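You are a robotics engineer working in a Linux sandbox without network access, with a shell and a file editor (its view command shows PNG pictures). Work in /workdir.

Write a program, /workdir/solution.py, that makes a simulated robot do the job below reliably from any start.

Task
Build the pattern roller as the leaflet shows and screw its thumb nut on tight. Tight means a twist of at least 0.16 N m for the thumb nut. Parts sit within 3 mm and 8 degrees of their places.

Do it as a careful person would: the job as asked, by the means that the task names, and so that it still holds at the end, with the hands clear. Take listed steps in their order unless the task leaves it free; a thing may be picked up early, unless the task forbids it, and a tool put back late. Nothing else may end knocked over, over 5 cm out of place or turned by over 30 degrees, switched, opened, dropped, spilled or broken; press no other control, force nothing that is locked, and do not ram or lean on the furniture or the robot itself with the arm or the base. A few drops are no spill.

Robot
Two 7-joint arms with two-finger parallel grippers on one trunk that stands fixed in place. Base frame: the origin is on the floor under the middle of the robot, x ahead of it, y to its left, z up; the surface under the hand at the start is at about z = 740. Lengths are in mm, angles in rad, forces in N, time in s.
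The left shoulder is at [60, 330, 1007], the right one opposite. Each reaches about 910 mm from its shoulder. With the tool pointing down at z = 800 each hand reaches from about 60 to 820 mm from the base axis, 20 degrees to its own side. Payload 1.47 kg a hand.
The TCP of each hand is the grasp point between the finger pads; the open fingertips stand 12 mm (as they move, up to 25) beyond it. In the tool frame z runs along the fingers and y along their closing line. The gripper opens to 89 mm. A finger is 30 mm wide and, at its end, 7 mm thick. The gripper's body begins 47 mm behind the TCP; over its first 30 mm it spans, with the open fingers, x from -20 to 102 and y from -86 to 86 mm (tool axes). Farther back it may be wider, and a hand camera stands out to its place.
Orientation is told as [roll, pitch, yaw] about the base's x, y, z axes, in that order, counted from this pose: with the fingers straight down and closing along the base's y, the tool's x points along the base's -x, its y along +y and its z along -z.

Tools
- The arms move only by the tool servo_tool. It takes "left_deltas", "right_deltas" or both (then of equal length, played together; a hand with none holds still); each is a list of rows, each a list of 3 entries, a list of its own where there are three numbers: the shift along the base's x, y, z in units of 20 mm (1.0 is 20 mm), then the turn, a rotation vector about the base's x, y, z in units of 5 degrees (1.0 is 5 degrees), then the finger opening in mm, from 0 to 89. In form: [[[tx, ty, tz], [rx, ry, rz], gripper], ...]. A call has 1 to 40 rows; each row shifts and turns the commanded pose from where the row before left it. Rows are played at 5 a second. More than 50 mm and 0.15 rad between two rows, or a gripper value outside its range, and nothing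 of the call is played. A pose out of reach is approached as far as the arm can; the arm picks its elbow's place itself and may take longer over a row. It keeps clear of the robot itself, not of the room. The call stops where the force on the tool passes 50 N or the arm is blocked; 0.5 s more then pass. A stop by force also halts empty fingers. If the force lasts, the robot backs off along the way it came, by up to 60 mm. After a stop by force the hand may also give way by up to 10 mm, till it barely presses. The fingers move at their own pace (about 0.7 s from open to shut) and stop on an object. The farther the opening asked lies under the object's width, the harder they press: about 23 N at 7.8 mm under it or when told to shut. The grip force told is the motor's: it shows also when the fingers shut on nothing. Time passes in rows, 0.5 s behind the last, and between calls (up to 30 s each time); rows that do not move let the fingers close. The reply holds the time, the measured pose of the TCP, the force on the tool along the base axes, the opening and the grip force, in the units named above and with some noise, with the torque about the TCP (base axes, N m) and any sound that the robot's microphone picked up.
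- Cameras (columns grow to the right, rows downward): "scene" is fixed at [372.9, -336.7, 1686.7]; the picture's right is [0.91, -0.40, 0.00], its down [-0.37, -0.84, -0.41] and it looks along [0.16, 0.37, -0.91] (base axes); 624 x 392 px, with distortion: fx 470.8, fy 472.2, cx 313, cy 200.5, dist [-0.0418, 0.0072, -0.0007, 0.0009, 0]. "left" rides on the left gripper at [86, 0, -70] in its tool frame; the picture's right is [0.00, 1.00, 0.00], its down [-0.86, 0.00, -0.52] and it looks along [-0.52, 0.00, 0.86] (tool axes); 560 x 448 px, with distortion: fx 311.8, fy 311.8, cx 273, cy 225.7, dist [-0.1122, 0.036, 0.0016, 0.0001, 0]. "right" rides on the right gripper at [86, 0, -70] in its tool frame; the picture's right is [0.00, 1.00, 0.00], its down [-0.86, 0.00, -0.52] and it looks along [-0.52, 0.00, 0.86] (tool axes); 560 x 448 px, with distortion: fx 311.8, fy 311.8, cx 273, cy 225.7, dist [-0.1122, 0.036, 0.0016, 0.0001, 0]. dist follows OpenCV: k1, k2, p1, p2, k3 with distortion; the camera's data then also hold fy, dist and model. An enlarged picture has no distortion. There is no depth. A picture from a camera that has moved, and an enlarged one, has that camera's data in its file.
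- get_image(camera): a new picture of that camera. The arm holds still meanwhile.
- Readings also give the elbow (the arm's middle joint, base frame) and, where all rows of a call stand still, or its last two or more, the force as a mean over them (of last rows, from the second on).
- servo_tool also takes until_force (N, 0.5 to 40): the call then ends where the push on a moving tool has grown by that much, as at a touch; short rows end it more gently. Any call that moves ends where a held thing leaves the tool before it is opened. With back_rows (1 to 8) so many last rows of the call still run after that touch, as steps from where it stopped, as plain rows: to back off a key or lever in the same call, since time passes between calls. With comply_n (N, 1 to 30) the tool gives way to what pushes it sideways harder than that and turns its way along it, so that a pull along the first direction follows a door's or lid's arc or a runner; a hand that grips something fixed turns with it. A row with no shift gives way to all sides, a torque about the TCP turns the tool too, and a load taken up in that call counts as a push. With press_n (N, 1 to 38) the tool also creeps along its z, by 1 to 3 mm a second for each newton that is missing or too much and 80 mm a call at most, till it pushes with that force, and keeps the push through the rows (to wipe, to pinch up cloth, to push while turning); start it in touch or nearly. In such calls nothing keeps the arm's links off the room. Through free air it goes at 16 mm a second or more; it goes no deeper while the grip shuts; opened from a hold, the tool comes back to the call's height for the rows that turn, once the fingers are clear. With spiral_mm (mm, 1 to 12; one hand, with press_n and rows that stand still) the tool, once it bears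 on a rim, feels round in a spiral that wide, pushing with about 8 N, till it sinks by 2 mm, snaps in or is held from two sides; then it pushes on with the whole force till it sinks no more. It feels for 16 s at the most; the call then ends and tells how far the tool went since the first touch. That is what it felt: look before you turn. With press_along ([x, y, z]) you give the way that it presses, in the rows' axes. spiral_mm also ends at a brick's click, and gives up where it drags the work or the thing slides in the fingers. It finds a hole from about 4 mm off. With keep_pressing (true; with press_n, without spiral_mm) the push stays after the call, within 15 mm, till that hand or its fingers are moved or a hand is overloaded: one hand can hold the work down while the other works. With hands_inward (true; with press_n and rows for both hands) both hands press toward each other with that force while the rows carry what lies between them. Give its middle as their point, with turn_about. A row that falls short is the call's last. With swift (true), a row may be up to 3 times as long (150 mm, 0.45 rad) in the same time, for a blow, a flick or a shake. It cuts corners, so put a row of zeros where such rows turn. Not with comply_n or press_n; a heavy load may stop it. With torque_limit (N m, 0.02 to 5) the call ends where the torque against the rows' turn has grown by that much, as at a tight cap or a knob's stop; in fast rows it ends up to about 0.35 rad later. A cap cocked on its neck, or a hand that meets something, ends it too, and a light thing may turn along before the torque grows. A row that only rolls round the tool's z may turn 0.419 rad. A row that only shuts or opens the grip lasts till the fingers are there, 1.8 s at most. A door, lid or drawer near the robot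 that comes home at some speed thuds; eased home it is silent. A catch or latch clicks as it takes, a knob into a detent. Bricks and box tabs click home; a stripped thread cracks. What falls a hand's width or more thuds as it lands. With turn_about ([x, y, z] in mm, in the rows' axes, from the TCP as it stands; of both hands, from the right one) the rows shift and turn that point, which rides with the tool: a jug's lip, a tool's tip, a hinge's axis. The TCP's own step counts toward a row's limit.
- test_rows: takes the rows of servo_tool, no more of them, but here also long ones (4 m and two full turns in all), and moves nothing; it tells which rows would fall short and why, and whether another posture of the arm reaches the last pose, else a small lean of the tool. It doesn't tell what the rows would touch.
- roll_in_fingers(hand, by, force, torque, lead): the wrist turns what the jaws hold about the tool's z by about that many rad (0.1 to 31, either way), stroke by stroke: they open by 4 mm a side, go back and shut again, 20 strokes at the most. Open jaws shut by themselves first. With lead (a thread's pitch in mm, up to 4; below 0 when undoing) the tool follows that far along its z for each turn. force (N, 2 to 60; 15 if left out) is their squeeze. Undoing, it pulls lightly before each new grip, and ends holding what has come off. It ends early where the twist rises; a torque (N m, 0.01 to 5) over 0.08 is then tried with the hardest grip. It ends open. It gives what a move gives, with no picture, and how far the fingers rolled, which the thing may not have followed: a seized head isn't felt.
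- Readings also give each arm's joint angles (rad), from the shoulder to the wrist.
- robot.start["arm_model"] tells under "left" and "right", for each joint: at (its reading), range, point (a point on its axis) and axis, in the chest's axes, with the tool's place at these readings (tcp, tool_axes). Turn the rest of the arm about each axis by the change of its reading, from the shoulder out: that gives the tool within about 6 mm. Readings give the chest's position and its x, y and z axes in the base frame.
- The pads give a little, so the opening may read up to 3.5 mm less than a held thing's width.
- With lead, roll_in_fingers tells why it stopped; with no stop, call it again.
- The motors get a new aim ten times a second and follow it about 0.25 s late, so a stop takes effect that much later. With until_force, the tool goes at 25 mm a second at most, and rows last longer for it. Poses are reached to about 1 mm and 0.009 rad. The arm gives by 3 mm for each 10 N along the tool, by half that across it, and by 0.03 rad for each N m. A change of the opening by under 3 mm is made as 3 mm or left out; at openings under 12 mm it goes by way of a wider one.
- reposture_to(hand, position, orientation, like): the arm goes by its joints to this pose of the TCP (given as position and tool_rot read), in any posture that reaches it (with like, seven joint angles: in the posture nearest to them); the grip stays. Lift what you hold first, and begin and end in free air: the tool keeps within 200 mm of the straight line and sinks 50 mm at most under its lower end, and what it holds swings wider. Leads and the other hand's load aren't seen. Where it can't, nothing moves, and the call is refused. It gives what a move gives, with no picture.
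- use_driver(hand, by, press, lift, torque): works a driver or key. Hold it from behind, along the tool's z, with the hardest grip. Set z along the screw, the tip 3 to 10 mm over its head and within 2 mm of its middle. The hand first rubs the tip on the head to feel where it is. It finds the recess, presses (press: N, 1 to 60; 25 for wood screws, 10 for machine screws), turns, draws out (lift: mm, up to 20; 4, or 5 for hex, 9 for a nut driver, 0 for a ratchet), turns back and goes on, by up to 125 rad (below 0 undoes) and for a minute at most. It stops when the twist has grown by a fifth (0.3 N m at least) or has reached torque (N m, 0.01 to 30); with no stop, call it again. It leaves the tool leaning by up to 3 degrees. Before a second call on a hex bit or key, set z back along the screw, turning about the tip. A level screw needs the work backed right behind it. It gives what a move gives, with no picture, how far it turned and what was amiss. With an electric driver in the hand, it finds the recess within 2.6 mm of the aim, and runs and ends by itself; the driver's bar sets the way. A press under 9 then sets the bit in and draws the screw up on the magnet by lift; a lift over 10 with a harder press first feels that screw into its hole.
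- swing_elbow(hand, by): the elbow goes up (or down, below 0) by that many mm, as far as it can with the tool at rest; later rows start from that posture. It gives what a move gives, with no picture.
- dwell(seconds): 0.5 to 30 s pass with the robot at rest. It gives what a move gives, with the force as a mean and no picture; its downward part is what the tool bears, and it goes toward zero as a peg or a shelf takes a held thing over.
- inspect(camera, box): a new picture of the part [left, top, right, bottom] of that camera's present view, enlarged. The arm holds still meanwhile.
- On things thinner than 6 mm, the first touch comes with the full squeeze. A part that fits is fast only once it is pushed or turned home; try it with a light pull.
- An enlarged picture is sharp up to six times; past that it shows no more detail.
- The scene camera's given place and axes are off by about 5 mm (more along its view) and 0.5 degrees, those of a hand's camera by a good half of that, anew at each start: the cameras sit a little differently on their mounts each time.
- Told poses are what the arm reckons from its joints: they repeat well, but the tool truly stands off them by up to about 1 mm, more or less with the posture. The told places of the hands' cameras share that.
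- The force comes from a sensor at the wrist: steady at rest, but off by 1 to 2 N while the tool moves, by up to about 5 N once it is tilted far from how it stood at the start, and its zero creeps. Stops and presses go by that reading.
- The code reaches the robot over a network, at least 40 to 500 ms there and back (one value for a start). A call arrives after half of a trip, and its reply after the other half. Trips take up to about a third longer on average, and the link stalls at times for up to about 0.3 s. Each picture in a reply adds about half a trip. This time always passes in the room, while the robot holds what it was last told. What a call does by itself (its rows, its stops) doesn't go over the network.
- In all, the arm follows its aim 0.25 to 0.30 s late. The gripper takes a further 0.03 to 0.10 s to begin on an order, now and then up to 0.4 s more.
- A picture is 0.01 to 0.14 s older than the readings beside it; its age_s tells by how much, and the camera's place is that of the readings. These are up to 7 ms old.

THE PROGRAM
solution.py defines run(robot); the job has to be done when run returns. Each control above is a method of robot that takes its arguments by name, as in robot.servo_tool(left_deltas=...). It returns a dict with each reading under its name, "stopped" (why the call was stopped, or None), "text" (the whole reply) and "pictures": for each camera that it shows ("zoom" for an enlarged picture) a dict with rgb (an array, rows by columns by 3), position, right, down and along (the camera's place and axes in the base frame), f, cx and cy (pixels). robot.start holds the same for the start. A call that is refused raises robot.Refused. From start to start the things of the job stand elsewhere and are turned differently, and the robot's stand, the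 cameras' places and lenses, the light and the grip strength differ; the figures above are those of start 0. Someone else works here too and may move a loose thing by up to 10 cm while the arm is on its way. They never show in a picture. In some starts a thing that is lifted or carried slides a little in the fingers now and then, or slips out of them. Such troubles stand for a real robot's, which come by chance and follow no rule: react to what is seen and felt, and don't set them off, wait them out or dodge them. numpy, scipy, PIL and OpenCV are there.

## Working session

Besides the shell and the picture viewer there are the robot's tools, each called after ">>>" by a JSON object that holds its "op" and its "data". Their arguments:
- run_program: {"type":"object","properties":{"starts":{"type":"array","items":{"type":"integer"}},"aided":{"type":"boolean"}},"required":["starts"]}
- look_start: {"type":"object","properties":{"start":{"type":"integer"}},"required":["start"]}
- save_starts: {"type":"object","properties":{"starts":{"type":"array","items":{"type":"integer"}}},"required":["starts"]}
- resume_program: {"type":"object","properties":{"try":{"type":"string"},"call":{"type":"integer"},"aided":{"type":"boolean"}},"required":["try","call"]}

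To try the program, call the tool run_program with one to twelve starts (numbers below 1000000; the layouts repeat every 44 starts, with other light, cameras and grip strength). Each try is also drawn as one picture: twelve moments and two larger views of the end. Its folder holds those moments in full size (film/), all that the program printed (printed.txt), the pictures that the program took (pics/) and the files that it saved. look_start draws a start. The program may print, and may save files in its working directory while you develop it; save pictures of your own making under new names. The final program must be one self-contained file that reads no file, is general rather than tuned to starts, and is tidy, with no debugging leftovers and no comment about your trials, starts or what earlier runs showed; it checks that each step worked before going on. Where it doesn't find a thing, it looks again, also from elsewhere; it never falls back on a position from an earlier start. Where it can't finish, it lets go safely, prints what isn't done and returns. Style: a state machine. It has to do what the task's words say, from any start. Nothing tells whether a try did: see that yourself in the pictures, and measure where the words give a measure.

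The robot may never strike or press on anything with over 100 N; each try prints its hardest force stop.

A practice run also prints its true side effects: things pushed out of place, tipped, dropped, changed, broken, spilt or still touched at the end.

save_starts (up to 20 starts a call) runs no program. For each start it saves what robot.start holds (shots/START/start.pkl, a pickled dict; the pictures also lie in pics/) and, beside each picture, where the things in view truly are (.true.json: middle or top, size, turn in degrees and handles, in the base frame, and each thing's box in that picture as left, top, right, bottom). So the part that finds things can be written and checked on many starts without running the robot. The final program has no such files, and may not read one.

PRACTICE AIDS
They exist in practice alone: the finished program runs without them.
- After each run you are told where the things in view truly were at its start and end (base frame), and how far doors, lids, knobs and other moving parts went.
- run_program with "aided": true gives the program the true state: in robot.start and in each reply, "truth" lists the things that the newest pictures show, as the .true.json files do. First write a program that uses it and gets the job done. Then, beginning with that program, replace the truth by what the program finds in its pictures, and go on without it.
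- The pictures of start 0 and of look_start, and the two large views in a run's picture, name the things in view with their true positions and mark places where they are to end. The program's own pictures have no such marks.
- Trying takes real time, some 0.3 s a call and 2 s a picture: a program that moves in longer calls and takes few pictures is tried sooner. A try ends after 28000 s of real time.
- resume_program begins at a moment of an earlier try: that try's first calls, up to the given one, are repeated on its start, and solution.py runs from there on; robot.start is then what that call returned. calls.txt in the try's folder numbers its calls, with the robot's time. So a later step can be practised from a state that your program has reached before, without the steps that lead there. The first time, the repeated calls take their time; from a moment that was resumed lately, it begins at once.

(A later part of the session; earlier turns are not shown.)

>>> {"op": "run_program", "data": {"starts": [100,101,102,103,105,107,110,112,113,117,119,122]}}

```text
start 100: the program ran to its end; ended at 595 s after 293 calls; force stops 0; side effects: none; picture: runs/018_start100/film.png
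truly, at the start (base frame, mm): roller core middle [554.0, 110.0, 799.0], turned 18.0 degrees; blue pattern ring middle [672.0, -67.0, 756.0], turned 173.0 degrees; wooden spacer middle [699.0, -295.0, 753.0], turned -69.0 degrees; black pattern ring middle [625.0, 210.0, 756.0], turned -90.0 degrees; wooden spacer middle [712.0, -172.0, 753.0], turned 22.0 degrees; orange pattern ring middle [634.0, -194.0, 756.0], turned -117.0 degrees; wooden spacer middle [528.0, -196.0, 753.0], turned -122.0 degrees; pink pattern ring middle [767.0, -86.0, 756.0], turned -89.0 degrees; end collar middle [769.0, 206.0, 753.0], turned -141.0 degrees; thumb nut middle [556.0, -128.0, 756.0], turned -14.0 degrees; grey work board middle [655.0, 0.0, 755.0], turned -90.0 degrees; pattern roller frame middle [667.0, 0.0, 807.0], turned -90.0 degrees
truly, at the end (base frame, mm): roller core middle [585.0, 0.0, 804.0], turned 17.0 degrees; blue pattern ring middle [585.0, 0.0, 767.0], turned 137.0 degrees; black pattern ring middle [585.0, 0.0, 790.0], turned -90.0 degrees; wooden spacer middle [585.0, 1.0, 824.0], turned 19.0 degrees; orange pattern ring middle [585.0, 1.0, 813.0], turned -116.0 degrees; pink pattern ring middle [585.0, 1.0, 835.0], turned -100.0 degrees; end collar middle [585.0, 1.0, 847.0], turned -140.0 degrees; thumb nut middle [585.0, 1.0, 861.0], turned -7.0 degrees
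blue ring: it slipped out of the fingers
The roller is built and its nut is tightened to 0.22 N m.

start 101: the program ran to its end; ended at 517 s after 256 calls; force stops 0; side effects: none; picture: runs/018_start101/film.png
truly, at the start (base frame, mm): roller core middle [480.0, 212.0, 799.0], turned -107.0 degrees; blue pattern ring middle [630.0, -88.0, 756.0], turned 140.0 degrees; wooden spacer middle [493.0, 78.0, 753.0], turned 1.0 degrees; black pattern ring middle [578.0, 166.0, 756.0], turned 63.0 degrees; wooden spacer middle [718.0, -190.0, 753.0], turned -108.0 degrees; orange pattern ring middle [605.0, -193.0, 756.0], turned 177.0 degrees; wooden spacer middle [667.0, -281.0, 753.0], turned -166.0 degrees; pink pattern ring middle [666.0, 69.0, 756.0], turned 119.0 degrees; end collar middle [690.0, 201.0, 753.0], turned 16.0 degrees; thumb nut middle [486.0, 151.0, 756.0], turned 123.0 degrees; grey work board middle [605.0, 0.0, 755.0], turned -90.0 degrees; pattern roller frame middle [617.0, 0.0, 807.0], turned -90.0 degrees
truly, at the end (base frame, mm): roller core middle [535.0, 0.0, 804.0], turned -107.0 degrees; blue pattern ring middle [535.0, 0.0, 767.0], turned 138.0 degrees; black pattern ring middle [535.0, 0.0, 790.0], turned 46.0 degrees; orange pattern ring middle [535.0, 0.0, 813.0], turned 177.0 degrees; pink pattern ring middle [535.0, -1.0, 835.0], turned 59.0 degrees; end collar middle [535.0, 0.0, 847.0], turned 16.0 degrees; thumb nut middle [534.0, 0.0, 861.0], turned 123.0 degrees
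The roller is built and its nut is tightened to 0.22 N m.

start 102: the program ran to its end; ended at 565 s after 283 calls; force stops 0; side effects: none; picture: runs/018_start102/film.png
truly, at the start (base frame, mm): roller core middle [537.0, -91.0, 799.0], turned -102.0 degrees; blue pattern ring middle [674.0, -64.0, 756.0], turned -177.0 degrees; wooden spacer middle [528.0, 66.0, 753.0], turned -47.0 degrees; black pattern ring middle [651.0, 211.0, 756.0], turned -95.0 degrees; wooden spacer middle [736.0, -51.0, 753.0], turned -135.0 degrees; orange pattern ring middle [625.0, -170.0, 756.0], turned -90.0 degrees; wooden spacer middle [541.0, 126.0, 753.0], turned 75.0 degrees; pink pattern ring middle [739.0, 129.0, 756.0], turned -128.0 degrees; end collar middle [728.0, 266.0, 753.0], turned -123.0 degrees; thumb nut middle [567.0, 256.0, 756.0], turned 94.0 degrees; grey work board middle [655.0, 50.0, 755.0], turned -90.0 degrees
truly, at the end (base frame, mm): roller core middle [585.0, 49.0, 804.0], turned -104.0 degrees; blue pattern ring middle [585.0, 49.0, 767.0], turned -162.0 degrees; black pattern ring middle [585.0, 50.0, 790.0], turned -95.0 degrees; orange pattern ring middle [585.0, 49.0, 813.0], turned -90.0 degrees; pink pattern ring middle [585.0, 49.0, 835.0], turned -128.0 degrees; end collar middle [584.0, 49.0, 847.0], turned -123.0 degrees; thumb nut middle [584.0, 50.0, 861.0], turned 115.0 degrees
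thumb nut: it slipped out of the fingers
The roller is built and its nut is tightened to 0.22 N m.

start 103: the program ran to its end; ended at 515 s after 246 calls; force stops 0; side effects: none; picture: runs/018_start103/film.png
truly, at the start (base frame, mm): roller core middle [548.0, -9.0, 799.0], turned 164.0 degrees; blue pattern ring middle [656.0, -86.0, 756.0], turned -90.0 degrees; wooden spacer middle [583.0, -212.0, 753.0], turned 129.0 degrees; black pattern ring middle [665.0, 172.0, 756.0], turned -103.0 degrees; wooden spacer middle [743.0, -61.0, 753.0], turned 87.0 degrees; orange pattern ring middle [656.0, -174.0, 756.0], turned -76.0 degrees; wooden spacer middle [462.0, -26.0, 752.0], turned -124.0 degrees; pink pattern ring middle [577.0, 189.0, 756.0], turned -100.0 degrees; end collar middle [684.0, 263.0, 753.0], turned -45.0 degrees; thumb nut middle [503.0, -116.0, 756.0], turned -141.0 degrees; grey work board middle [605.0, 50.0, 755.0], turned -90.0 degrees; pattern roller frame middle [616.0, 50.0, 807.0], turned -90.0 degrees
truly, at the end (base frame, mm): roller core middle [535.0, 50.0, 804.0], turned -177.0 degrees; blue pattern ring middle [535.0, 49.0, 767.0], turned -91.0 degrees; black pattern ring middle [535.0, 49.0, 790.0], turned -105.0 degrees; orange pattern ring middle [534.0, 50.0, 813.0], turned -76.0 degrees; wooden spacer middle [535.0, 50.0, 824.0], turned -129.0 degrees; pink pattern ring middle [535.0, 49.0, 835.0], turned -130.0 degrees; end collar middle [535.0, 49.0, 847.0], turned -45.0 degrees; thumb nut middle [535.0, 50.0, 861.0], turned -134.0 degrees
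The roller is built and its nut is tightened to 0.22 N m.

start 105: the program ran to its end; ended at 555 s after 257 calls; force stops 0; side effects: none; picture: runs/018_start105/film.png
truly, at the start (base frame, mm): roller core middle [558.0, 143.0, 799.0], turned 107.0 degrees; blue pattern ring middle [741.0, -101.0, 756.0], turned 86.0 degrees; wooden spacer middle [531.0, -49.0, 753.0], turned -128.0 degrees; black pattern ring middle [625.0, 260.0, 756.0], turned -90.0 degrees; wooden spacer middle [723.0, -13.0, 753.0], turned -168.0 degrees; orange pattern ring middle [656.0, -39.0, 756.0], turned -19.0 degrees; wooden spacer middle [763.0, -223.0, 753.0], turned -130.0 degrees; pink pattern ring middle [732.0, 136.0, 756.0], turned 36.0 degrees; end collar middle [630.0, 183.0, 753.0], turned -147.0 degrees; thumb nut middle [538.0, 232.0, 756.0], turned -78.0 degrees; grey work board middle [655.0, 50.0, 755.0], turned -90.0 degrees; pattern roller frame middle [666.0, 50.0, 807.0], turned -90.0 degrees
truly, at the end (base frame, mm): roller core middle [585.0, 50.0, 804.0], turned 107.0 degrees; blue pattern ring middle [585.0, 50.0, 767.0], turned 86.0 degrees; black pattern ring middle [585.0, 50.0, 790.0], turned -90.0 degrees; orange pattern ring middle [584.0, 50.0, 813.0], turned -16.0 degrees; pink pattern ring middle [584.0, 50.0, 835.0], turned 36.0 degrees; end collar middle [585.0, 50.0, 847.0], turned -176.0 degrees; thumb nut middle [584.0, 50.0, 861.0], turned -74.0 degrees
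The roller is built and its nut is tightened to 0.22 N m.

start 107: the program ran to its end; ended at 559 s after 258 calls; force stops 0; side effects: none; picture: runs/018_start107/film.png
truly, at the start (base frame, mm): roller core middle [471.0, 118.0, 799.0], turned 87.0 degrees; blue pattern ring middle [668.0, -136.0, 756.0], turned 169.0 degrees; wooden spacer middle [490.0, -153.0, 753.0], turned -10.0 degrees; black pattern ring middle [584.0, 125.0, 756.0], turned -109.0 degrees; wooden spacer middle [582.0, -231.0, 753.0], turned -80.0 degrees; orange pattern ring middle [579.0, -131.0, 756.0], turned -15.0 degrees; wooden spacer middle [664.0, -344.0, 753.0], turned -79.0 degrees; pink pattern ring middle [653.0, 26.0, 756.0], turned 93.0 degrees; end collar middle [719.0, 158.0, 753.0], turned -86.0 degrees; thumb nut middle [534.0, 14.0, 756.0], turned 179.0 degrees; grey work board middle [605.0, -50.0, 755.0], turned -90.0 degrees; pattern roller frame middle [617.0, -50.0, 807.0], turned -90.0 degrees
truly, at the end (base frame, mm): roller core middle [535.0, -50.0, 804.0], turned 87.0 degrees; blue pattern ring middle [535.0, -50.0, 767.0], turned 167.0 degrees; black pattern ring middle [535.0, -50.0, 790.0], turned -105.0 degrees; orange pattern ring middle [534.0, -50.0, 813.0], turned -15.0 degrees; pink pattern ring middle [535.0, -50.0, 835.0], turned 135.0 degrees; end collar middle [534.0, -50.0, 847.0], turned -85.0 degrees; thumb nut middle [534.0, -50.0, 861.0], turned 100.0 degrees
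The roller is built and its nut is tightened to 0.22 N m.

start 110: the program ran to its end; ended at 579 s after 276 calls; force stops 0; side effects: none; picture: runs/018_start110/film.png
truly, at the start (base frame, mm): roller core middle [448.0, -178.0, 752.0], turned -92.0 degrees; blue pattern ring middle [759.0, -184.0, 756.0], turned -137.0 degrees; wooden spacer middle [577.0, 35.0, 753.0], turned 89.0 degrees; black pattern ring middle [640.0, 169.0, 756.0], turned 5.0 degrees; wooden spacer middle [641.0, 6.0, 753.0], turned -9.0 degrees; orange pattern ring middle [646.0, -260.0, 756.0], turned -89.0 degrees; wooden spacer middle [566.0, -128.0, 753.0], turned 107.0 degrees; pink pattern ring middle [714.0, 96.0, 756.0], turned 105.0 degrees; end collar middle [773.0, 171.0, 753.0], turned 115.0 degrees; thumb nut middle [568.0, 238.0, 756.0], turned 125.0 degrees; grey work board middle [655.0, -50.0, 755.0], turned -90.0 degrees; pattern roller frame middle [667.0, -50.0, 807.0], turned -90.0 degrees
truly, at the end (base frame, mm): roller core middle [585.0, -50.0, 804.0], turned -165.0 degrees; blue pattern ring middle [585.0, -50.0, 767.0], turned -133.0 degrees; black pattern ring middle [584.0, -50.0, 790.0], turned 6.0 degrees; orange pattern ring middle [585.0, -50.0, 813.0], turned -89.0 degrees; pink pattern ring middle [584.0, -50.0, 835.0], turned 106.0 degrees; end collar middle [584.0, -50.0, 847.0], turned 115.0 degrees; thumb nut middle [585.0, -50.0, 861.0], turned 126.0 degrees
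core: it couldn't be grasped straight
spacer: it had moved
spacer: it lay elsewhere
The roller is built and its nut is tightened to 0.22 N m.

start 112: the program ran to its end; ended at 579 s after 285 calls; force stops 0; side effects: none; picture: runs/018_start112/film.png
truly, at the start (base frame, mm): roller core middle [544.0, 321.0, 799.0], turned 91.0 degrees; blue pattern ring middle [607.0, -46.0, 756.0], turned -4.0 degrees; wooden spacer middle [482.0, -29.0, 753.0], turned 177.0 degrees; black pattern ring middle [575.0, 260.0, 756.0], turned -90.0 degrees; wooden spacer middle [691.0, -28.0, 753.0], turned -29.0 degrees; orange pattern ring middle [655.0, -160.0, 756.0], turned -26.0 degrees; wooden spacer middle [578.0, -206.0, 753.0], turned 27.0 degrees; pink pattern ring middle [680.0, 167.0, 756.0], turned -128.0 degrees; end collar middle [647.0, 246.0, 753.0], turned -111.0 degrees; thumb nut middle [507.0, 143.0, 756.0], turned -99.0 degrees; grey work board middle [605.0, 50.0, 755.0], turned -90.0 degrees; pattern roller frame middle [617.0, 50.0, 807.0], turned -90.0 degrees
truly, at the end (base frame, mm): roller core middle [535.0, 50.0, 804.0], turned 102.0 degrees; blue pattern ring middle [534.0, 50.0, 767.0], turned -5.0 degrees; black pattern ring middle [535.0, 50.0, 790.0], turned -89.0 degrees; orange pattern ring middle [534.0, 50.0, 813.0], turned -11.0 degrees; pink pattern ring middle [535.0, 50.0, 835.0], turned -127.0 degrees; end collar middle [535.0, 50.0, 847.0], turned -110.0 degrees; thumb nut middle [534.0, 49.0, 861.0], turned -119.0 degrees
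orange ring: it slipped out of the fingers
The roller is built and its nut is tightened to 0.22 N m.

start 113: the program ran to its end; ended at 522 s after 249 calls; force stops 0; side effects: none; picture: runs/018_start113/film.png
truly, at the start (base frame, mm): roller core middle [514.0, 10.0, 799.0], turned -63.0 degrees; blue pattern ring middle [730.0, -213.0, 756.0], turned -166.0 degrees; wooden spacer middle [502.0, -216.0, 753.0], turned -5.0 degrees; black pattern ring middle [607.0, 135.0, 756.0], turned 104.0 degrees; wooden spacer middle [660.0, -238.0, 753.0], turned 124.0 degrees; orange pattern ring middle [575.0, -270.0, 756.0], turned -90.0 degrees; wooden spacer middle [679.0, -340.0, 753.0], turned -31.0 degrees; pink pattern ring middle [650.0, -128.0, 756.0], turned 49.0 degrees; end collar middle [700.0, 12.0, 753.0], turned 130.0 degrees; thumb nut middle [552.0, -213.0, 756.0], turned -139.0 degrees; grey work board middle [605.0, -50.0, 755.0], turned -90.0 degrees; pattern roller frame middle [617.0, -50.0, 807.0], turned -90.0 degrees
truly, at the end (base frame, mm): roller core middle [535.0, -50.0, 804.0], turned -53.0 degrees; blue pattern ring middle [536.0, -51.0, 767.0], turned 156.0 degrees; black pattern ring middle [536.0, -50.0, 790.0], turned 105.0 degrees; orange pattern ring middle [535.0, -50.0, 813.0], turned -70.0 degrees; pink pattern ring middle [535.0, -50.0, 835.0], turned 49.0 degrees; end collar middle [535.0, -50.0, 847.0], turned -169.0 degrees; thumb nut middle [535.0, -50.0, 861.0], turned -133.0 degrees
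The roller is built and its nut is tightened to 0.22 N m.

start 117: the program ran to its end; ended at 551 s after 256 calls; force stops 0; side effects: none; picture: runs/018_start117/film.png
truly, at the start (base frame, mm): roller core middle [474.0, -55.0, 799.0], turned 42.0 degrees; blue pattern ring middle [630.0, -174.0, 756.0], turned 8.0 degrees; wooden spacer middle [625.0, -407.0, 753.0], turned 179.0 degrees; black pattern ring middle [733.0, 120.0, 756.0], turned 4.0 degrees; wooden spacer middle [718.0, -286.0, 753.0], turned 98.0 degrees; orange pattern ring middle [581.0, -284.0, 756.0], turned 77.0 degrees; wooden spacer middle [529.0, -220.0, 753.0], turned 8.0 degrees; pink pattern ring middle [570.0, 55.0, 756.0], turned -132.0 degrees; end collar middle [587.0, -36.0, 753.0], turned -96.0 degrees; thumb nut middle [486.0, 160.0, 756.0], turned 102.0 degrees; pattern roller frame middle [617.0, -100.0, 807.0], turned -90.0 degrees; grey work board middle [605.0, -100.0, 755.0], turned -90.0 degrees
truly, at the end (base frame, mm): roller core middle [535.0, -99.0, 804.0], turned 41.0 degrees; blue pattern ring middle [535.0, -99.0, 767.0], turned -22.0 degrees; black pattern ring middle [534.0, -99.0, 790.0], turned 4.0 degrees; orange pattern ring middle [535.0, -99.0, 813.0], turned 76.0 degrees; pink pattern ring middle [534.0, -99.0, 835.0], turned -172.0 degrees; end collar middle [535.0, -99.0, 847.0], turned -156.0 degrees; thumb nut middle [534.0, -99.0, 861.0], turned 102.0 degrees; grey work board middle [605.0, -100.0, 755.0], turned -90.0 degrees
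The roller is built and its nut is tightened to 0.22 N m.

start 119: the program ran to its end; ended at 525 s after 254 calls; force stops 0; side effects: none; picture: runs/018_start119/film.png
truly, at the start (base frame, mm): roller core middle [540.0, 300.0, 799.0], turned 86.0 degrees; blue pattern ring middle [702.0, 13.0, 756.0], turned 132.0 degrees; wooden spacer middle [649.0, -193.0, 753.0], turned -170.0 degrees; black pattern ring middle [625.0, 310.0, 756.0], turned -90.0 degrees; wooden spacer middle [742.0, -85.0, 753.0], turned 67.0 degrees; orange pattern ring middle [625.0, -120.0, 756.0], turned -90.0 degrees; wooden spacer middle [612.0, 179.0, 753.0], turned 34.0 degrees; pink pattern ring middle [735.0, 208.0, 756.0], turned 26.0 degrees; end collar middle [715.0, 320.0, 753.0], turned -90.0 degrees; thumb nut middle [556.0, 23.0, 756.0], turned 167.0 degrees; pattern roller frame middle [667.0, 100.0, 807.0], turned -90.0 degrees; grey work board middle [655.0, 100.0, 755.0], turned -90.0 degrees
truly, at the end (base frame, mm): roller core middle [585.0, 100.0, 804.0], turned 87.0 degrees; blue pattern ring middle [585.0, 101.0, 767.0], turned 135.0 degrees; black pattern ring middle [585.0, 100.0, 790.0], turned -90.0 degrees; orange pattern ring middle [586.0, 100.0, 813.0], turned -90.0 degrees; pink pattern ring middle [585.0, 100.0, 835.0], turned 26.0 degrees; end collar middle [585.0, 100.0, 847.0], turned -90.0 degrees; thumb nut middle [585.0, 100.0, 861.0], turned -112.0 degrees
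The roller is built and its nut is tightened to 0.22 N m.

start 122: the program ran to its end; ended at 531 s after 255 calls; force stops 0; side effects: none; picture: runs/018_start122/film.png
truly, at the start (base frame, mm): roller core middle [544.0, 138.0, 799.0], turned -135.0 degrees; blue pattern ring middle [652.0, -127.0, 756.0], turned 174.0 degrees; wooden spacer middle [477.0, -68.0, 753.0], turned -54.0 degrees; black pattern ring middle [623.0, 257.0, 756.0], turned 66.0 degrees; wooden spacer middle [725.0, -131.0, 753.0], turned -94.0 degrees; orange pattern ring middle [719.0, -60.0, 756.0], turned 90.0 degrees; wooden spacer middle [472.0, -12.0, 753.0], turned 4.0 degrees; pink pattern ring middle [705.0, 141.0, 756.0], turned 25.0 degrees; end collar middle [639.0, 128.0, 753.0], turned 180.0 degrees; thumb nut middle [489.0, 190.0, 756.0], turned 46.0 degrees; grey work board middle [605.0, 50.0, 755.0], turned -90.0 degrees; pattern roller frame middle [616.0, 50.0, 807.0], turned -90.0 degrees
truly, at the end (base frame, mm): roller core middle [535.0, 50.0, 804.0], turned -135.0 degrees; blue pattern ring middle [535.0, 50.0, 767.0], turned 172.0 degrees; black pattern ring middle [535.0, 50.0, 790.0], turned 67.0 degrees; orange pattern ring middle [535.0, 50.0, 813.0], turned 90.0 degrees; pink pattern ring middle [535.0, 50.0, 835.0], turned 26.0 degrees; end collar middle [535.0, 50.0, 847.0], turned -180.0 degrees; thumb nut middle [534.0, 50.0, 861.0], turned 46.0 degrees
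The roller is built and its nut is tightened to 0.22 N m.
```

View /workdir/runs/018_start102/film.png

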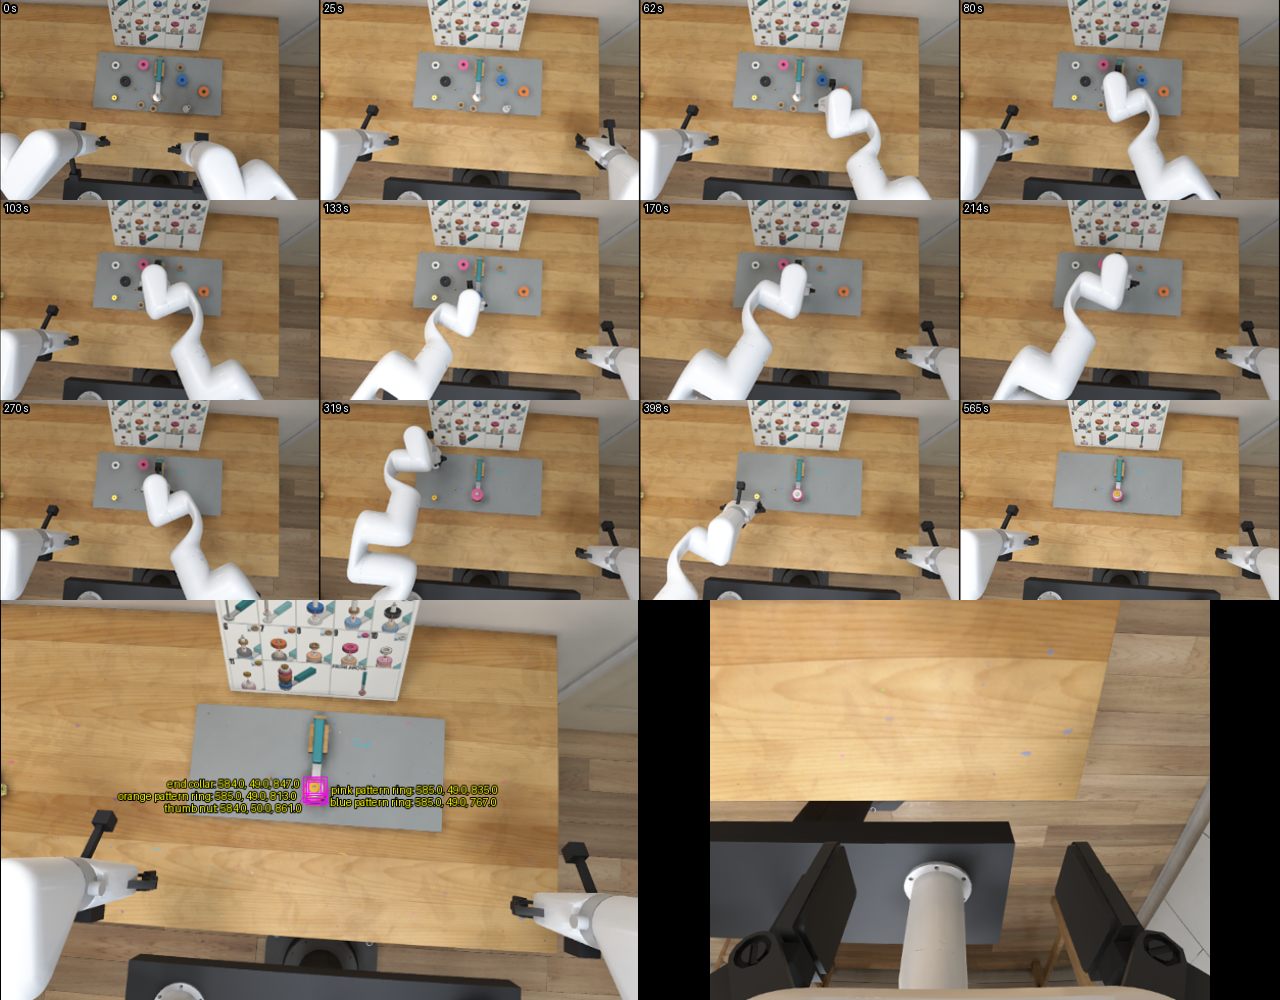

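```bash
cd /workdir; python - <<'E'
import json,glob,collections
c=collections.Counter()
for f in glob.glob('shots/*/pics/*scene*.true.json')+glob.glob('shots/*/*scene*.true.json'):
    d=json.load(open(f)); d=d if isinstance(d,list) else d.get('things',d)
    for t in d:
        if isinstance(t,dict): c[(t['name'], round(t.get('tilt',0)/30)*30)]+=1
for k in sorted(c): print(k,c[k])
E
ls runs/018_start102 runs/018_start102/film; ls runs/018_start102/pics | tail -3
```

```text
('black pattern ring', 0) 48
('blue pattern ring', 0) 48
('end collar', 0) 48
('grey work board', 0) 45
('orange pattern ring', 0) 48
('pattern roller frame', 0) 44
('pink pattern ring', 0) 48
('roller core', 0) 42
('roller core', 90) 6
('thumb nut', 0) 38
('thumb nut', 30) 7
('thumb nut', 60) 2
('thumb nut', 90) 1
('wooden spacer', 0) 132
('wooden spacer', 30) 12
runs/018_start102:
calls.txt
film
film.png
pics
printed.txt
solution.py

runs/018_start102/film:
00_0s.png
01_25s.png
02_62s.png
03_80s.png
04_103s.png
05_133s.png
06_170s.png
07_214s.png
08_270s.png
09_319s.png
10_398s.png
11_565s.png
315_zoom.png
322_zoom.json
322_zoom.png
```

```bash
cd /workdir && ls -la && wc -l solution.py && cmp solution.py dev/final_v1.py && echo same; ls runs | tail -30
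```

```text
total 112
drwxr-xr-x  9 agent agent  4096 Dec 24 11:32 .
drwxr-xr-x 22 root  root   4096 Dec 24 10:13 ..
drwxr-xr-x  2 agent agent  4096 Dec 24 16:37 dev
drwxr-xr-x  2 agent agent  4096 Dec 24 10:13 pics
drwxr-xr-x 64 agent agent  4096 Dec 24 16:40 runs
drwxr-xr-x 50 agent agent  4096 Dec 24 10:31 shots
-rw-r--r--  1 agent agent 76116 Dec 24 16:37 solution.py
drwxr-xr-x  2 agent agent  4096 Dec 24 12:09 src
drwxr-xr-x  3 agent agent  4096 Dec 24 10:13 start0
drwxr-xr-x  2 agent agent  4096 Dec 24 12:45 view
1648 solution.py
same
015_start10
015_start33
015_start37
015_start41
015_start43
015_start7
016_start20
016_start22
016_start27
016_start38
017_start16
017_start18
017_start21
017_start23
017_start32
017_start42
017_start66
017_start8
018_start100
018_start101
018_start102
018_start103
018_start105
018_start107
018_start110
018_start112
018_start113
018_start117
018_start119
018_start122
```

>>> {"op": "run_program", "data": {"starts": [133,142,152,159,162,136,158,135,165,170,173,175]}}

```text
start 133: the program ran to its end; ended at 762 s after 340 calls; force stops 0; side effects: none; picture: runs/019_start133/film.png
truly, at the start (base frame, mm): roller core middle [448.0, 19.0, 752.0], turned 91.0 degrees; blue pattern ring middle [745.0, 54.0, 756.0], turned 51.0 degrees; wooden spacer middle [568.0, 20.0, 753.0], turned -123.0 degrees; black pattern ring middle [625.0, 160.0, 756.0], turned -90.0 degrees; wooden spacer middle [764.0, -254.0, 753.0], turned -121.0 degrees; orange pattern ring middle [625.0, -202.0, 756.0], turned -118.0 degrees; wooden spacer middle [548.0, -196.0, 753.0], turned 89.0 degrees; pink pattern ring middle [748.0, 140.0, 756.0], turned 62.0 degrees; end collar middle [638.0, 59.0, 753.0], turned 12.0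 degrees; thumb nut middle [613.0, 223.0, 756.0], turned 31.0 degrees; grey work board middle [655.0, -50.0, 755.0], turned -90.0 degrees; pattern roller frame middle [667.0, -50.0, 807.0], turned -90.0 degrees
truly, at the end (base frame, mm): roller core middle [585.0, -50.0, 804.0], turned 69.0 degrees; blue pattern ring middle [585.0, -50.0, 767.0], turned 60.0 degrees; black pattern ring middle [585.0, -51.0, 790.0], turned -75.0 degrees; orange pattern ring middle [585.0, -50.0, 813.0], turned -118.0 degrees; pink pattern ring middle [585.0, -50.0, 835.0], turned 63.0 degrees; end collar middle [585.0, -51.0, 847.0], turned 13.0 degrees; thumb nut middle [584.0, -50.0, 861.0], turned 33.0 degrees
core: it couldn't be grasped straight
core: it slipped out of the fingers
core: it wasn't in its place on the axle
core: it couldn't be grasped straight
The roller is built and its nut is tightened to 0.22 N m.

start 142: the program ran to its end; ended at 580 s after 279 calls; force stops 0; side effects: none; picture: runs/019_start142/film.png
truly, at the start (base frame, mm): roller core middle [401.0, -255.0, 752.0], turned -90.0 degrees; blue pattern ring middle [698.0, -325.0, 756.0], turned -42.0 degrees; wooden spacer middle [504.0, -33.0, 753.0], turned -156.0 degrees; black pattern ring middle [575.0, 110.0, 756.0], turned -90.0 degrees; wooden spacer middle [589.0, -232.0, 753.0], turned -8.0 degrees; orange pattern ring middle [575.0, -320.0, 756.0], turned -90.0 degrees; wooden spacer middle [571.0, -393.0, 753.0], turned 174.0 degrees; pink pattern ring middle [726.0, -9.0, 756.0], turned 79.0 degrees; end collar middle [736.0, 108.0, 753.0], turned 13.0 degrees; thumb nut middle [507.0, 28.0, 756.0], turned 105.0 degrees; pattern roller frame middle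 [617.0, -100.0, 807.0], turned -90.0 degrees; grey work board middle [605.0, -100.0, 755.0], turned -90.0 degrees
truly, at the end (base frame, mm): roller core middle [535.0, -100.0, 804.0], turned -54.0 degrees; blue pattern ring middle [535.0, -99.0, 767.0], turned -44.0 degrees; black pattern ring middle [535.0, -100.0, 790.0], turned -89.0 degrees; orange pattern ring middle [536.0, -100.0, 813.0], turned -89.0 degrees; pink pattern ring middle [534.0, -100.0, 835.0], turned 59.0 degrees; end collar middle [535.0, -100.0, 847.0], turned 33.0 degrees; thumb nut middle [534.0, -100.0, 861.0], turned 105.0 degrees; grey work board middle [605.0, -100.0, 755.0], turned -90.0 degrees
core: it couldn't be grasped straight
The roller is built and its nut is tightened to 0.22 N m.

start 152: the program ran to its end; ended at 578 s after 274 calls; force stops 0; side effects: none; picture: runs/019_start152/film.png
truly, at the start (base frame, mm): roller core middle [397.0, -212.0, 752.0], turned -89.0 degrees; blue pattern ring middle [690.0, -83.0, 756.0], turned -19.0 degrees; wooden spacer middle [528.0, -124.0, 753.0], turned 154.0 degrees; black pattern ring middle [708.0, 219.0, 756.0], turned -19.0 degrees; wooden spacer middle [641.0, -187.0, 753.0], turned 65.0 degrees; orange pattern ring middle [575.0, -220.0, 756.0], turned -90.0 degrees; wooden spacer middle [462.0, 102.0, 753.0], turned -42.0 degrees; pink pattern ring middle [650.0, 91.0, 756.0], turned 94.0 degrees; end collar middle [719.0, 149.0, 753.0], turned -14.0 degrees; thumb nut middle [479.0, 209.0, 756.0], turned -33.0 degrees; grey work board middle [605.0, 0.0, 755.0], turned -90.0 degrees; pattern roller frame middle [617.0, 0.0, 807.0], turned -90.0 degrees
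truly, at the end (base frame, mm): roller core middle [535.0, 0.0, 804.0], turned 9.0 degrees; blue pattern ring middle [535.0, 0.0, 767.0], turned -17.0 degrees; black pattern ring middle [535.0, 1.0, 790.0], turned 2.0 degrees; orange pattern ring middle [534.0, 1.0, 813.0], turned -90.0 degrees; pink pattern ring middle [535.0, 0.0, 835.0], turned 94.0 degrees; end collar middle [535.0, 0.0, 847.0], turned -14.0 degrees; thumb nut middle [534.0, 0.0, 861.0], turned -31.0 degrees
core: it couldn't be grasped straight
The roller is built and its nut is tightened to 0.22 N m.

start 159: the program ran to its end; ended at 577 s after 263 calls; force stops 0; side effects: none; picture: runs/019_start159/film.png
truly, at the start (base frame, mm): roller core middle [438.0, 126.0, 752.0], turned -89.0 degrees; blue pattern ring middle [675.0, -71.0, 756.0], turned -136.0 degrees; wooden spacer middle [600.0, -79.0, 753.0], turned -156.0 degrees; black pattern ring middle [630.0, 193.0, 756.0], turned -40.0 degrees; wooden spacer middle [754.0, -222.0, 753.0], turned -162.0 degrees; orange pattern ring middle [630.0, -179.0, 756.0], turned -73.0 degrees; wooden spacer middle [510.0, -167.0, 752.0], turned -104.0 degrees; pink pattern ring middle [745.0, 85.0, 756.0], turned 45.0 degrees; end collar middle [773.0, 214.0, 753.0], turned 33.0 degrees; thumb nut middle [568.0, 88.0, 756.0], turned 17.0 degrees; grey work board middle [655.0, 0.0, 755.0], turned -90.0 degrees; pattern roller frame middle [667.0, 0.0, 807.0], turned -90.0 degrees
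truly, at the end (base frame, mm): roller core middle [585.0, 1.0, 804.0], turned -15.0 degrees; blue pattern ring middle [585.0, 1.0, 767.0], turned -156.0 degrees; black pattern ring middle [585.0, 1.0, 790.0], turned -41.0 degrees; orange pattern ring middle [585.0, 1.0, 813.0], turned -73.0 degrees; pink pattern ring middle [585.0, 0.0, 835.0], turned 44.0 degrees; end collar middle [585.0, 1.0, 847.0], turned 32.0 degrees; thumb nut middle [584.0, 1.0, 861.0], turned -49.0 degrees
core: it couldn't be grasped straight
The roller is built and its nut is tightened to 0.22 N m.

start 162: the program ran to its end; ended at 646 s after 307 calls; force stops 0; side effects: none; picture: runs/019_start162/film.png
truly, at the start (base frame, mm): roller core middle [528.0, 197.0, 799.0], turned -51.0 degrees; blue pattern ring middle [730.0, -113.0, 756.0], turned 94.0 degrees; wooden spacer middle [682.0, -317.0, 753.0], turned 88.0 degrees; black pattern ring middle [579.0, 128.0, 756.0], turned 95.0 degrees; wooden spacer middle [584.0, -131.0, 753.0], turned -127.0 degrees; orange pattern ring middle [706.0, -214.0, 756.0], turned 19.0 degrees; wooden spacer middle [466.0, 20.0, 753.0], turned -16.0 degrees; pink pattern ring middle [702.0, 36.0, 756.0], turned 2.0 degrees; end collar middle [734.0, 150.0, 753.0], turned -88.0 degrees; thumb nut middle [451.0, -40.0, 753.0], turned -82.0 degrees; grey work board middle [605.0, -50.0, 755.0], turned -90.0 degrees; pattern roller frame middle [617.0, -50.0, 807.0], turned -90.0 degrees
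truly, at the end (base frame, mm): roller core middle [535.0, -50.0, 804.0], turned -50.0 degrees; blue pattern ring middle [535.0, -50.0, 767.0], turned 113.0 degrees; black pattern ring middle [535.0, -49.0, 790.0], turned 96.0 degrees; orange pattern ring middle [535.0, -50.0, 813.0], turned 19.0 degrees; pink pattern ring middle [536.0, -50.0, 835.0], turned 2.0 degrees; end collar middle [534.0, -50.0, 847.0], turned -128.0 degrees; thumb nut middle [535.0, -49.0, 861.0], turned 140.0 degrees
thumb nut: it wasn't where it seemed to be
thumb nut: it couldn't be grasped straight
The roller is built and its nut is tightened to 0.22 N m.

start 136: the program ran to its end; ended at 612 s after 259 calls; force stops 0; side effects: none; picture: runs/019_start136/film.png
truly, at the start (base frame, mm): roller core middle [544.0, 304.0, 799.0], turned 154.0 degrees; blue pattern ring middle [698.0, -40.0, 756.0], turned -54.0 degrees; wooden spacer middle [537.0, 115.0, 753.0], turned -162.0 degrees; black pattern ring middle [644.0, 271.0, 756.0], turned -52.0 degrees; wooden spacer middle [791.0, -163.0, 753.0], turned 177.0 degrees; orange pattern ring middle [724.0, -171.0, 756.0], turned 143.0 degrees; wooden spacer middle [726.0, -257.0, 753.0], turned -127.0 degrees; pink pattern ring middle [740.0, 195.0, 756.0], turned 158.0 degrees; end collar middle [652.0, 179.0, 753.0], turned -69.0 degrees; thumb nut middle [507.0, 4.0, 751.0], turned 106.0 degrees; grey work board middle [655.0, 50.0, 755.0], turned -90.0 degrees; pattern roller frame middle [666.0, 50.0, 807.0], turned -90.0 degrees
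truly, at the end (base frame, mm): roller core middle [585.0, 50.0, 804.0], turned 155.0 degrees; blue pattern ring middle [585.0, 50.0, 767.0], turned -52.0 degrees; black pattern ring middle [585.0, 50.0, 790.0], turned -51.0 degrees; orange pattern ring middle [585.0, 50.0, 813.0], turned 143.0 degrees; pink pattern ring middle [586.0, 50.0, 835.0], turned 158.0 degrees; end collar middle [585.0, 50.0, 847.0], turned -70.0 degrees; thumb nut middle [584.0, 50.0, 861.0], turned 106.0 degrees
black ring: it had moved
black ring: it lay elsewhere
The roller is built and its nut is tightened to 0.22 N m.

start 158: the program ran to its end; ended at 553 s after 263 calls; force stops 0; side effects: none; picture: runs/019_start158/film.png
truly, at the start (base frame, mm): roller core middle [531.0, 94.0, 799.0], turned -25.0 degrees; blue pattern ring middle [585.0, -123.0, 756.0], turned -126.0 degrees; wooden spacer middle [704.0, -295.0, 753.0], turned 140.0 degrees; black pattern ring middle [613.0, 130.0, 756.0], turned -163.0 degrees; wooden spacer middle [682.0, -220.0, 753.0], turned 141.0 degrees; orange pattern ring middle [575.0, -220.0, 756.0], turned -90.0 degrees; wooden spacer middle [482.0, -79.0, 753.0], turned 87.0 degrees; pink pattern ring middle [693.0, 118.0, 756.0], turned 115.0 degrees; end collar middle [724.0, 214.0, 753.0], turned -134.0 degrees; thumb nut middle [458.0, -4.0, 752.0], turned 58.0 degrees; grey work board middle [605.0, 0.0, 755.0], turned -90.0 degrees; pattern roller frame middle [617.0, 0.0, 807.0], turned -90.0 degrees
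truly, at the end (base frame, mm): roller core middle [535.0, 0.0, 804.0], turned -22.0 degrees; blue pattern ring middle [535.0, 0.0, 767.0], turned -129.0 degrees; wooden spacer middle [536.0, 0.0, 824.0], turned 138.0 degrees; black pattern ring middle [535.0, -1.0, 790.0], turned -166.0 degrees; orange pattern ring middle [535.0, 0.0, 813.0], turned -89.0 degrees; pink pattern ring middle [535.0, -1.0, 835.0], turned 115.0 degrees; end collar middle [535.0, -1.0, 847.0], turned -154.0 degrees; thumb nut middle [535.0, 0.0, 861.0], turned 51.0 degrees
blue ring: it had moved
blue ring: it lay elsewhere
The roller is built and its nut is tightened to 0.22 N m.

start 135: the program ran to its end; ended at 651 s after 304 calls; force stops 0; side effects: none; picture: runs/019_start135/film.png
truly, at the start (base frame, mm): roller core middle [583.0, 288.0, 799.0], turned 127.0 degrees; blue pattern ring middle [727.0, -81.0, 756.0], turned -80.0 degrees; wooden spacer middle [533.0, -78.0, 753.0], turned 80.0 degrees; black pattern ring middle [651.0, 206.0, 756.0], turned 83.0 degrees; wooden spacer middle [776.0, -178.0, 753.0], turned 57.0 degrees; orange pattern ring middle [625.0, -220.0, 756.0], turned -90.0 degrees; wooden spacer middle [520.0, 98.0, 753.0], turned 16.0 degrees; pink pattern ring middle [746.0, 146.0, 756.0], turned -108.0 degrees; end collar middle [715.0, 220.0, 753.0], turned -90.0 degrees; thumb nut middle [525.0, -4.0, 756.0], turned 42.0 degrees; grey work board middle [655.0, 0.0, 755.0], turned -90.0 degrees; pattern roller frame middle [667.0, 0.0, 807.0], turned -90.0 degrees
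truly, at the end (base frame, mm): roller core middle [585.0, 0.0, 804.0], turned 127.0 degrees; blue pattern ring middle [585.0, 0.0, 767.0], turned -77.0 degrees; wooden spacer middle [585.0, 0.0, 801.0], turned 91.0 degrees; black pattern ring middle [586.0, 0.0, 790.0], turned 61.0 degrees; orange pattern ring middle [585.0, 0.0, 813.0], turned -90.0 degrees; pink pattern ring middle [586.0, 0.0, 835.0], turned -107.0 degrees; end collar middle [585.0, 0.0, 847.0], turned -90.0 degrees; thumb nut middle [585.0, 0.0, 861.0], turned 90.0 degrees
black ring: it slipped out of the fingers
spacer: the fingers missed it
spacer: it lay elsewhere
The roller is built and its nut is tightened to 0.22 N m.

start 165: the program ran to its end; ended at 599 s after 270 calls; force stops 0; side effects: none; picture: runs/019_start165/film.png
truly, at the start (base frame, mm): roller core middle [550.0, -158.0, 799.0], turned -55.0 degrees; blue pattern ring middle [703.0, -149.0, 756.0], turned -115.0 degrees; wooden spacer middle [510.0, 145.0, 751.0], turned 178.0 degrees; black pattern ring middle [625.0, 210.0, 756.0], turned -90.0 degrees; wooden spacer middle [789.0, -137.0, 753.0], turned -39.0 degrees; orange pattern ring middle [619.0, -148.0, 756.0], turned 71.0 degrees; wooden spacer middle [635.0, -313.0, 752.0], turned -35.0 degrees; pink pattern ring middle [732.0, 133.0, 756.0], turned 83.0 degrees; end collar middle [715.0, 220.0, 753.0], turned -90.0 degrees; thumb nut middle [547.0, 54.0, 756.0], turned 73.0 degrees; grey work board middle [655.0, 0.0, 755.0], turned -90.0 degrees; pattern roller frame middle [667.0, 0.0, 807.0], turned -90.0 degrees
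truly, at the end (base frame, mm): roller core middle [585.0, 1.0, 804.0], turned -54.0 degrees; blue pattern ring middle [585.0, 1.0, 767.0], turned -114.0 degrees; black pattern ring middle [584.0, 0.0, 790.0], turned -90.0 degrees; orange pattern ring middle [584.0, 1.0, 813.0], turned 71.0 degrees; pink pattern ring middle [585.0, 1.0, 835.0], turned 83.0 degrees; end collar middle [585.0, 0.0, 847.0], turned -90.0 degrees; thumb nut middle [584.0, 1.0, 861.0], turned -44.0 degrees
pink ring: it had moved
pink ring: it lay elsewhere
The roller is built and its nut is tightened to 0.22 N m.

start 170: the program ran to its end; ended at 555 s after 254 calls; force stops 0; side effects: none; picture: runs/019_start170/film.png
truly, at the start (base frame, mm): roller core middle [525.0, -248.0, 799.0], turned 7.0 degrees; blue pattern ring middle [779.0, -239.0, 756.0], turned -82.0 degrees; wooden spacer middle [585.0, 12.0, 753.0], turned 45.0 degrees; black pattern ring middle [694.0, 108.0, 756.0], turned -62.0 degrees; wooden spacer middle [718.0, -225.0, 753.0], turned -166.0 degrees; orange pattern ring middle [650.0, -306.0, 756.0], turned -148.0 degrees; wooden spacer middle [629.0, -414.0, 752.0], turned -178.0 degrees; pink pattern ring middle [695.0, 6.0, 756.0], turned 106.0 degrees; end collar middle [761.0, -38.0, 753.0], turned 1.0 degrees; thumb nut middle [565.0, 166.0, 756.0], turned -174.0 degrees; grey work board middle [655.0, -100.0, 755.0], turned -90.0 degrees; pattern roller frame middle [667.0, -100.0, 807.0], turned -90.0 degrees
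truly, at the end (base frame, mm): roller core middle [585.0, -99.0, 804.0], turned 11.0 degrees; blue pattern ring middle [585.0, -99.0, 767.0], turned -79.0 degrees; black pattern ring middle [585.0, -99.0, 790.0], turned -62.0 degrees; orange pattern ring middle [585.0, -98.0, 813.0], turned -147.0 degrees; pink pattern ring middle [586.0, -98.0, 835.0], turned 106.0 degrees; end collar middle [585.0, -98.0, 847.0], turned -40.0 degrees; thumb nut middle [585.0, -99.0, 861.0], turned 134.0 degrees
The roller is built and its nut is tightened to 0.22 N m.

start 173: the program ran to its end; ended at 576 s after 260 calls; force stops 0; side effects: none; picture: runs/019_start173/film.png
truly, at the start (base frame, mm): roller core middle [521.0, 271.0, 799.0], turned -146.0 degrees; blue pattern ring middle [705.0, -37.0, 756.0], turned -118.0 degrees; wooden spacer middle [554.0, 110.0, 753.0], turned 172.0 degrees; black pattern ring middle [621.0, 222.0, 756.0], turned -17.0 degrees; wooden spacer middle [777.0, -69.0, 753.0], turned 175.0 degrees; orange pattern ring middle [625.0, -170.0, 756.0], turned -90.0 degrees; wooden spacer middle [694.0, -214.0, 753.0], turned -113.0 degrees; pink pattern ring middle [776.0, 179.0, 756.0], turned 94.0 degrees; end collar middle [685.0, 121.0, 753.0], turned -90.0 degrees; thumb nut middle [517.0, -76.0, 756.0], turned 115.0 degrees; grey work board middle [655.0, 50.0, 755.0], turned -90.0 degrees; pattern roller frame middle [666.0, 50.0, 807.0], turned -90.0 degrees
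truly, at the end (base frame, mm): roller core middle [585.0, 50.0, 804.0], turned -146.0 degrees; blue pattern ring middle [585.0, 50.0, 767.0], turned -117.0 degrees; black pattern ring middle [585.0, 49.0, 790.0], turned -13.0 degrees; orange pattern ring middle [585.0, 49.0, 813.0], turned -90.0 degrees; pink pattern ring middle [585.0, 50.0, 835.0], turned 94.0 degrees; end collar middle [585.0, 50.0, 847.0], turned -90.0 degrees; thumb nut middle [584.0, 50.0, 861.0], turned 117.0 degrees
The roller is built and its nut is tightened to 0.22 N m.

start 175: the program ran to its end; ended at 535 s after 253 calls; force stops 0; side effects: none; picture: runs/019_start175/film.png
truly, at the start (base frame, mm): roller core middle [535.0, 317.0, 799.0], turned -24.0 degrees; blue pattern ring middle [631.0, 135.0, 756.0], turned 84.0 degrees; wooden spacer middle [676.0, -256.0, 753.0], turned 160.0 degrees; black pattern ring middle [643.0, 219.0, 756.0], turned -81.0 degrees; wooden spacer middle [616.0, -103.0, 753.0], turned 67.0 degrees; orange pattern ring middle [708.0, -127.0, 756.0], turned -115.0 degrees; wooden spacer middle [608.0, -31.0, 753.0], turned -14.0 degrees; pink pattern ring middle [681.0, -13.0, 756.0], turned -94.0 degrees; end collar middle [776.0, 112.0, 753.0], turned 34.0 degrees; thumb nut middle [522.0, -45.0, 756.0], turned -94.0 degrees; grey work board middle [655.0, 50.0, 755.0], turned -90.0 degrees; pattern roller frame middle [666.0, 50.0, 807.0], turned -90.0 degrees
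truly, at the end (base frame, mm): roller core middle [585.0, 50.0, 804.0], turned -23.0 degrees; blue pattern ring middle [586.0, 50.0, 767.0], turned 114.0 degrees; wooden spacer middle [586.0, 50.0, 824.0], turned 165.0 degrees; black pattern ring middle [585.0, 50.0, 790.0], turned -77.0 degrees; orange pattern ring middle [585.0, 50.0, 813.0], turned -115.0 degrees; pink pattern ring middle [584.0, 50.0, 835.0], turned -143.0 degrees; end collar middle [585.0, 50.0, 847.0], turned 34.0 degrees; thumb nut middle [585.0, 50.0, 861.0], turned -89.0 degrees
The roller is built and its nut is tightened to 0.22 N m.
```

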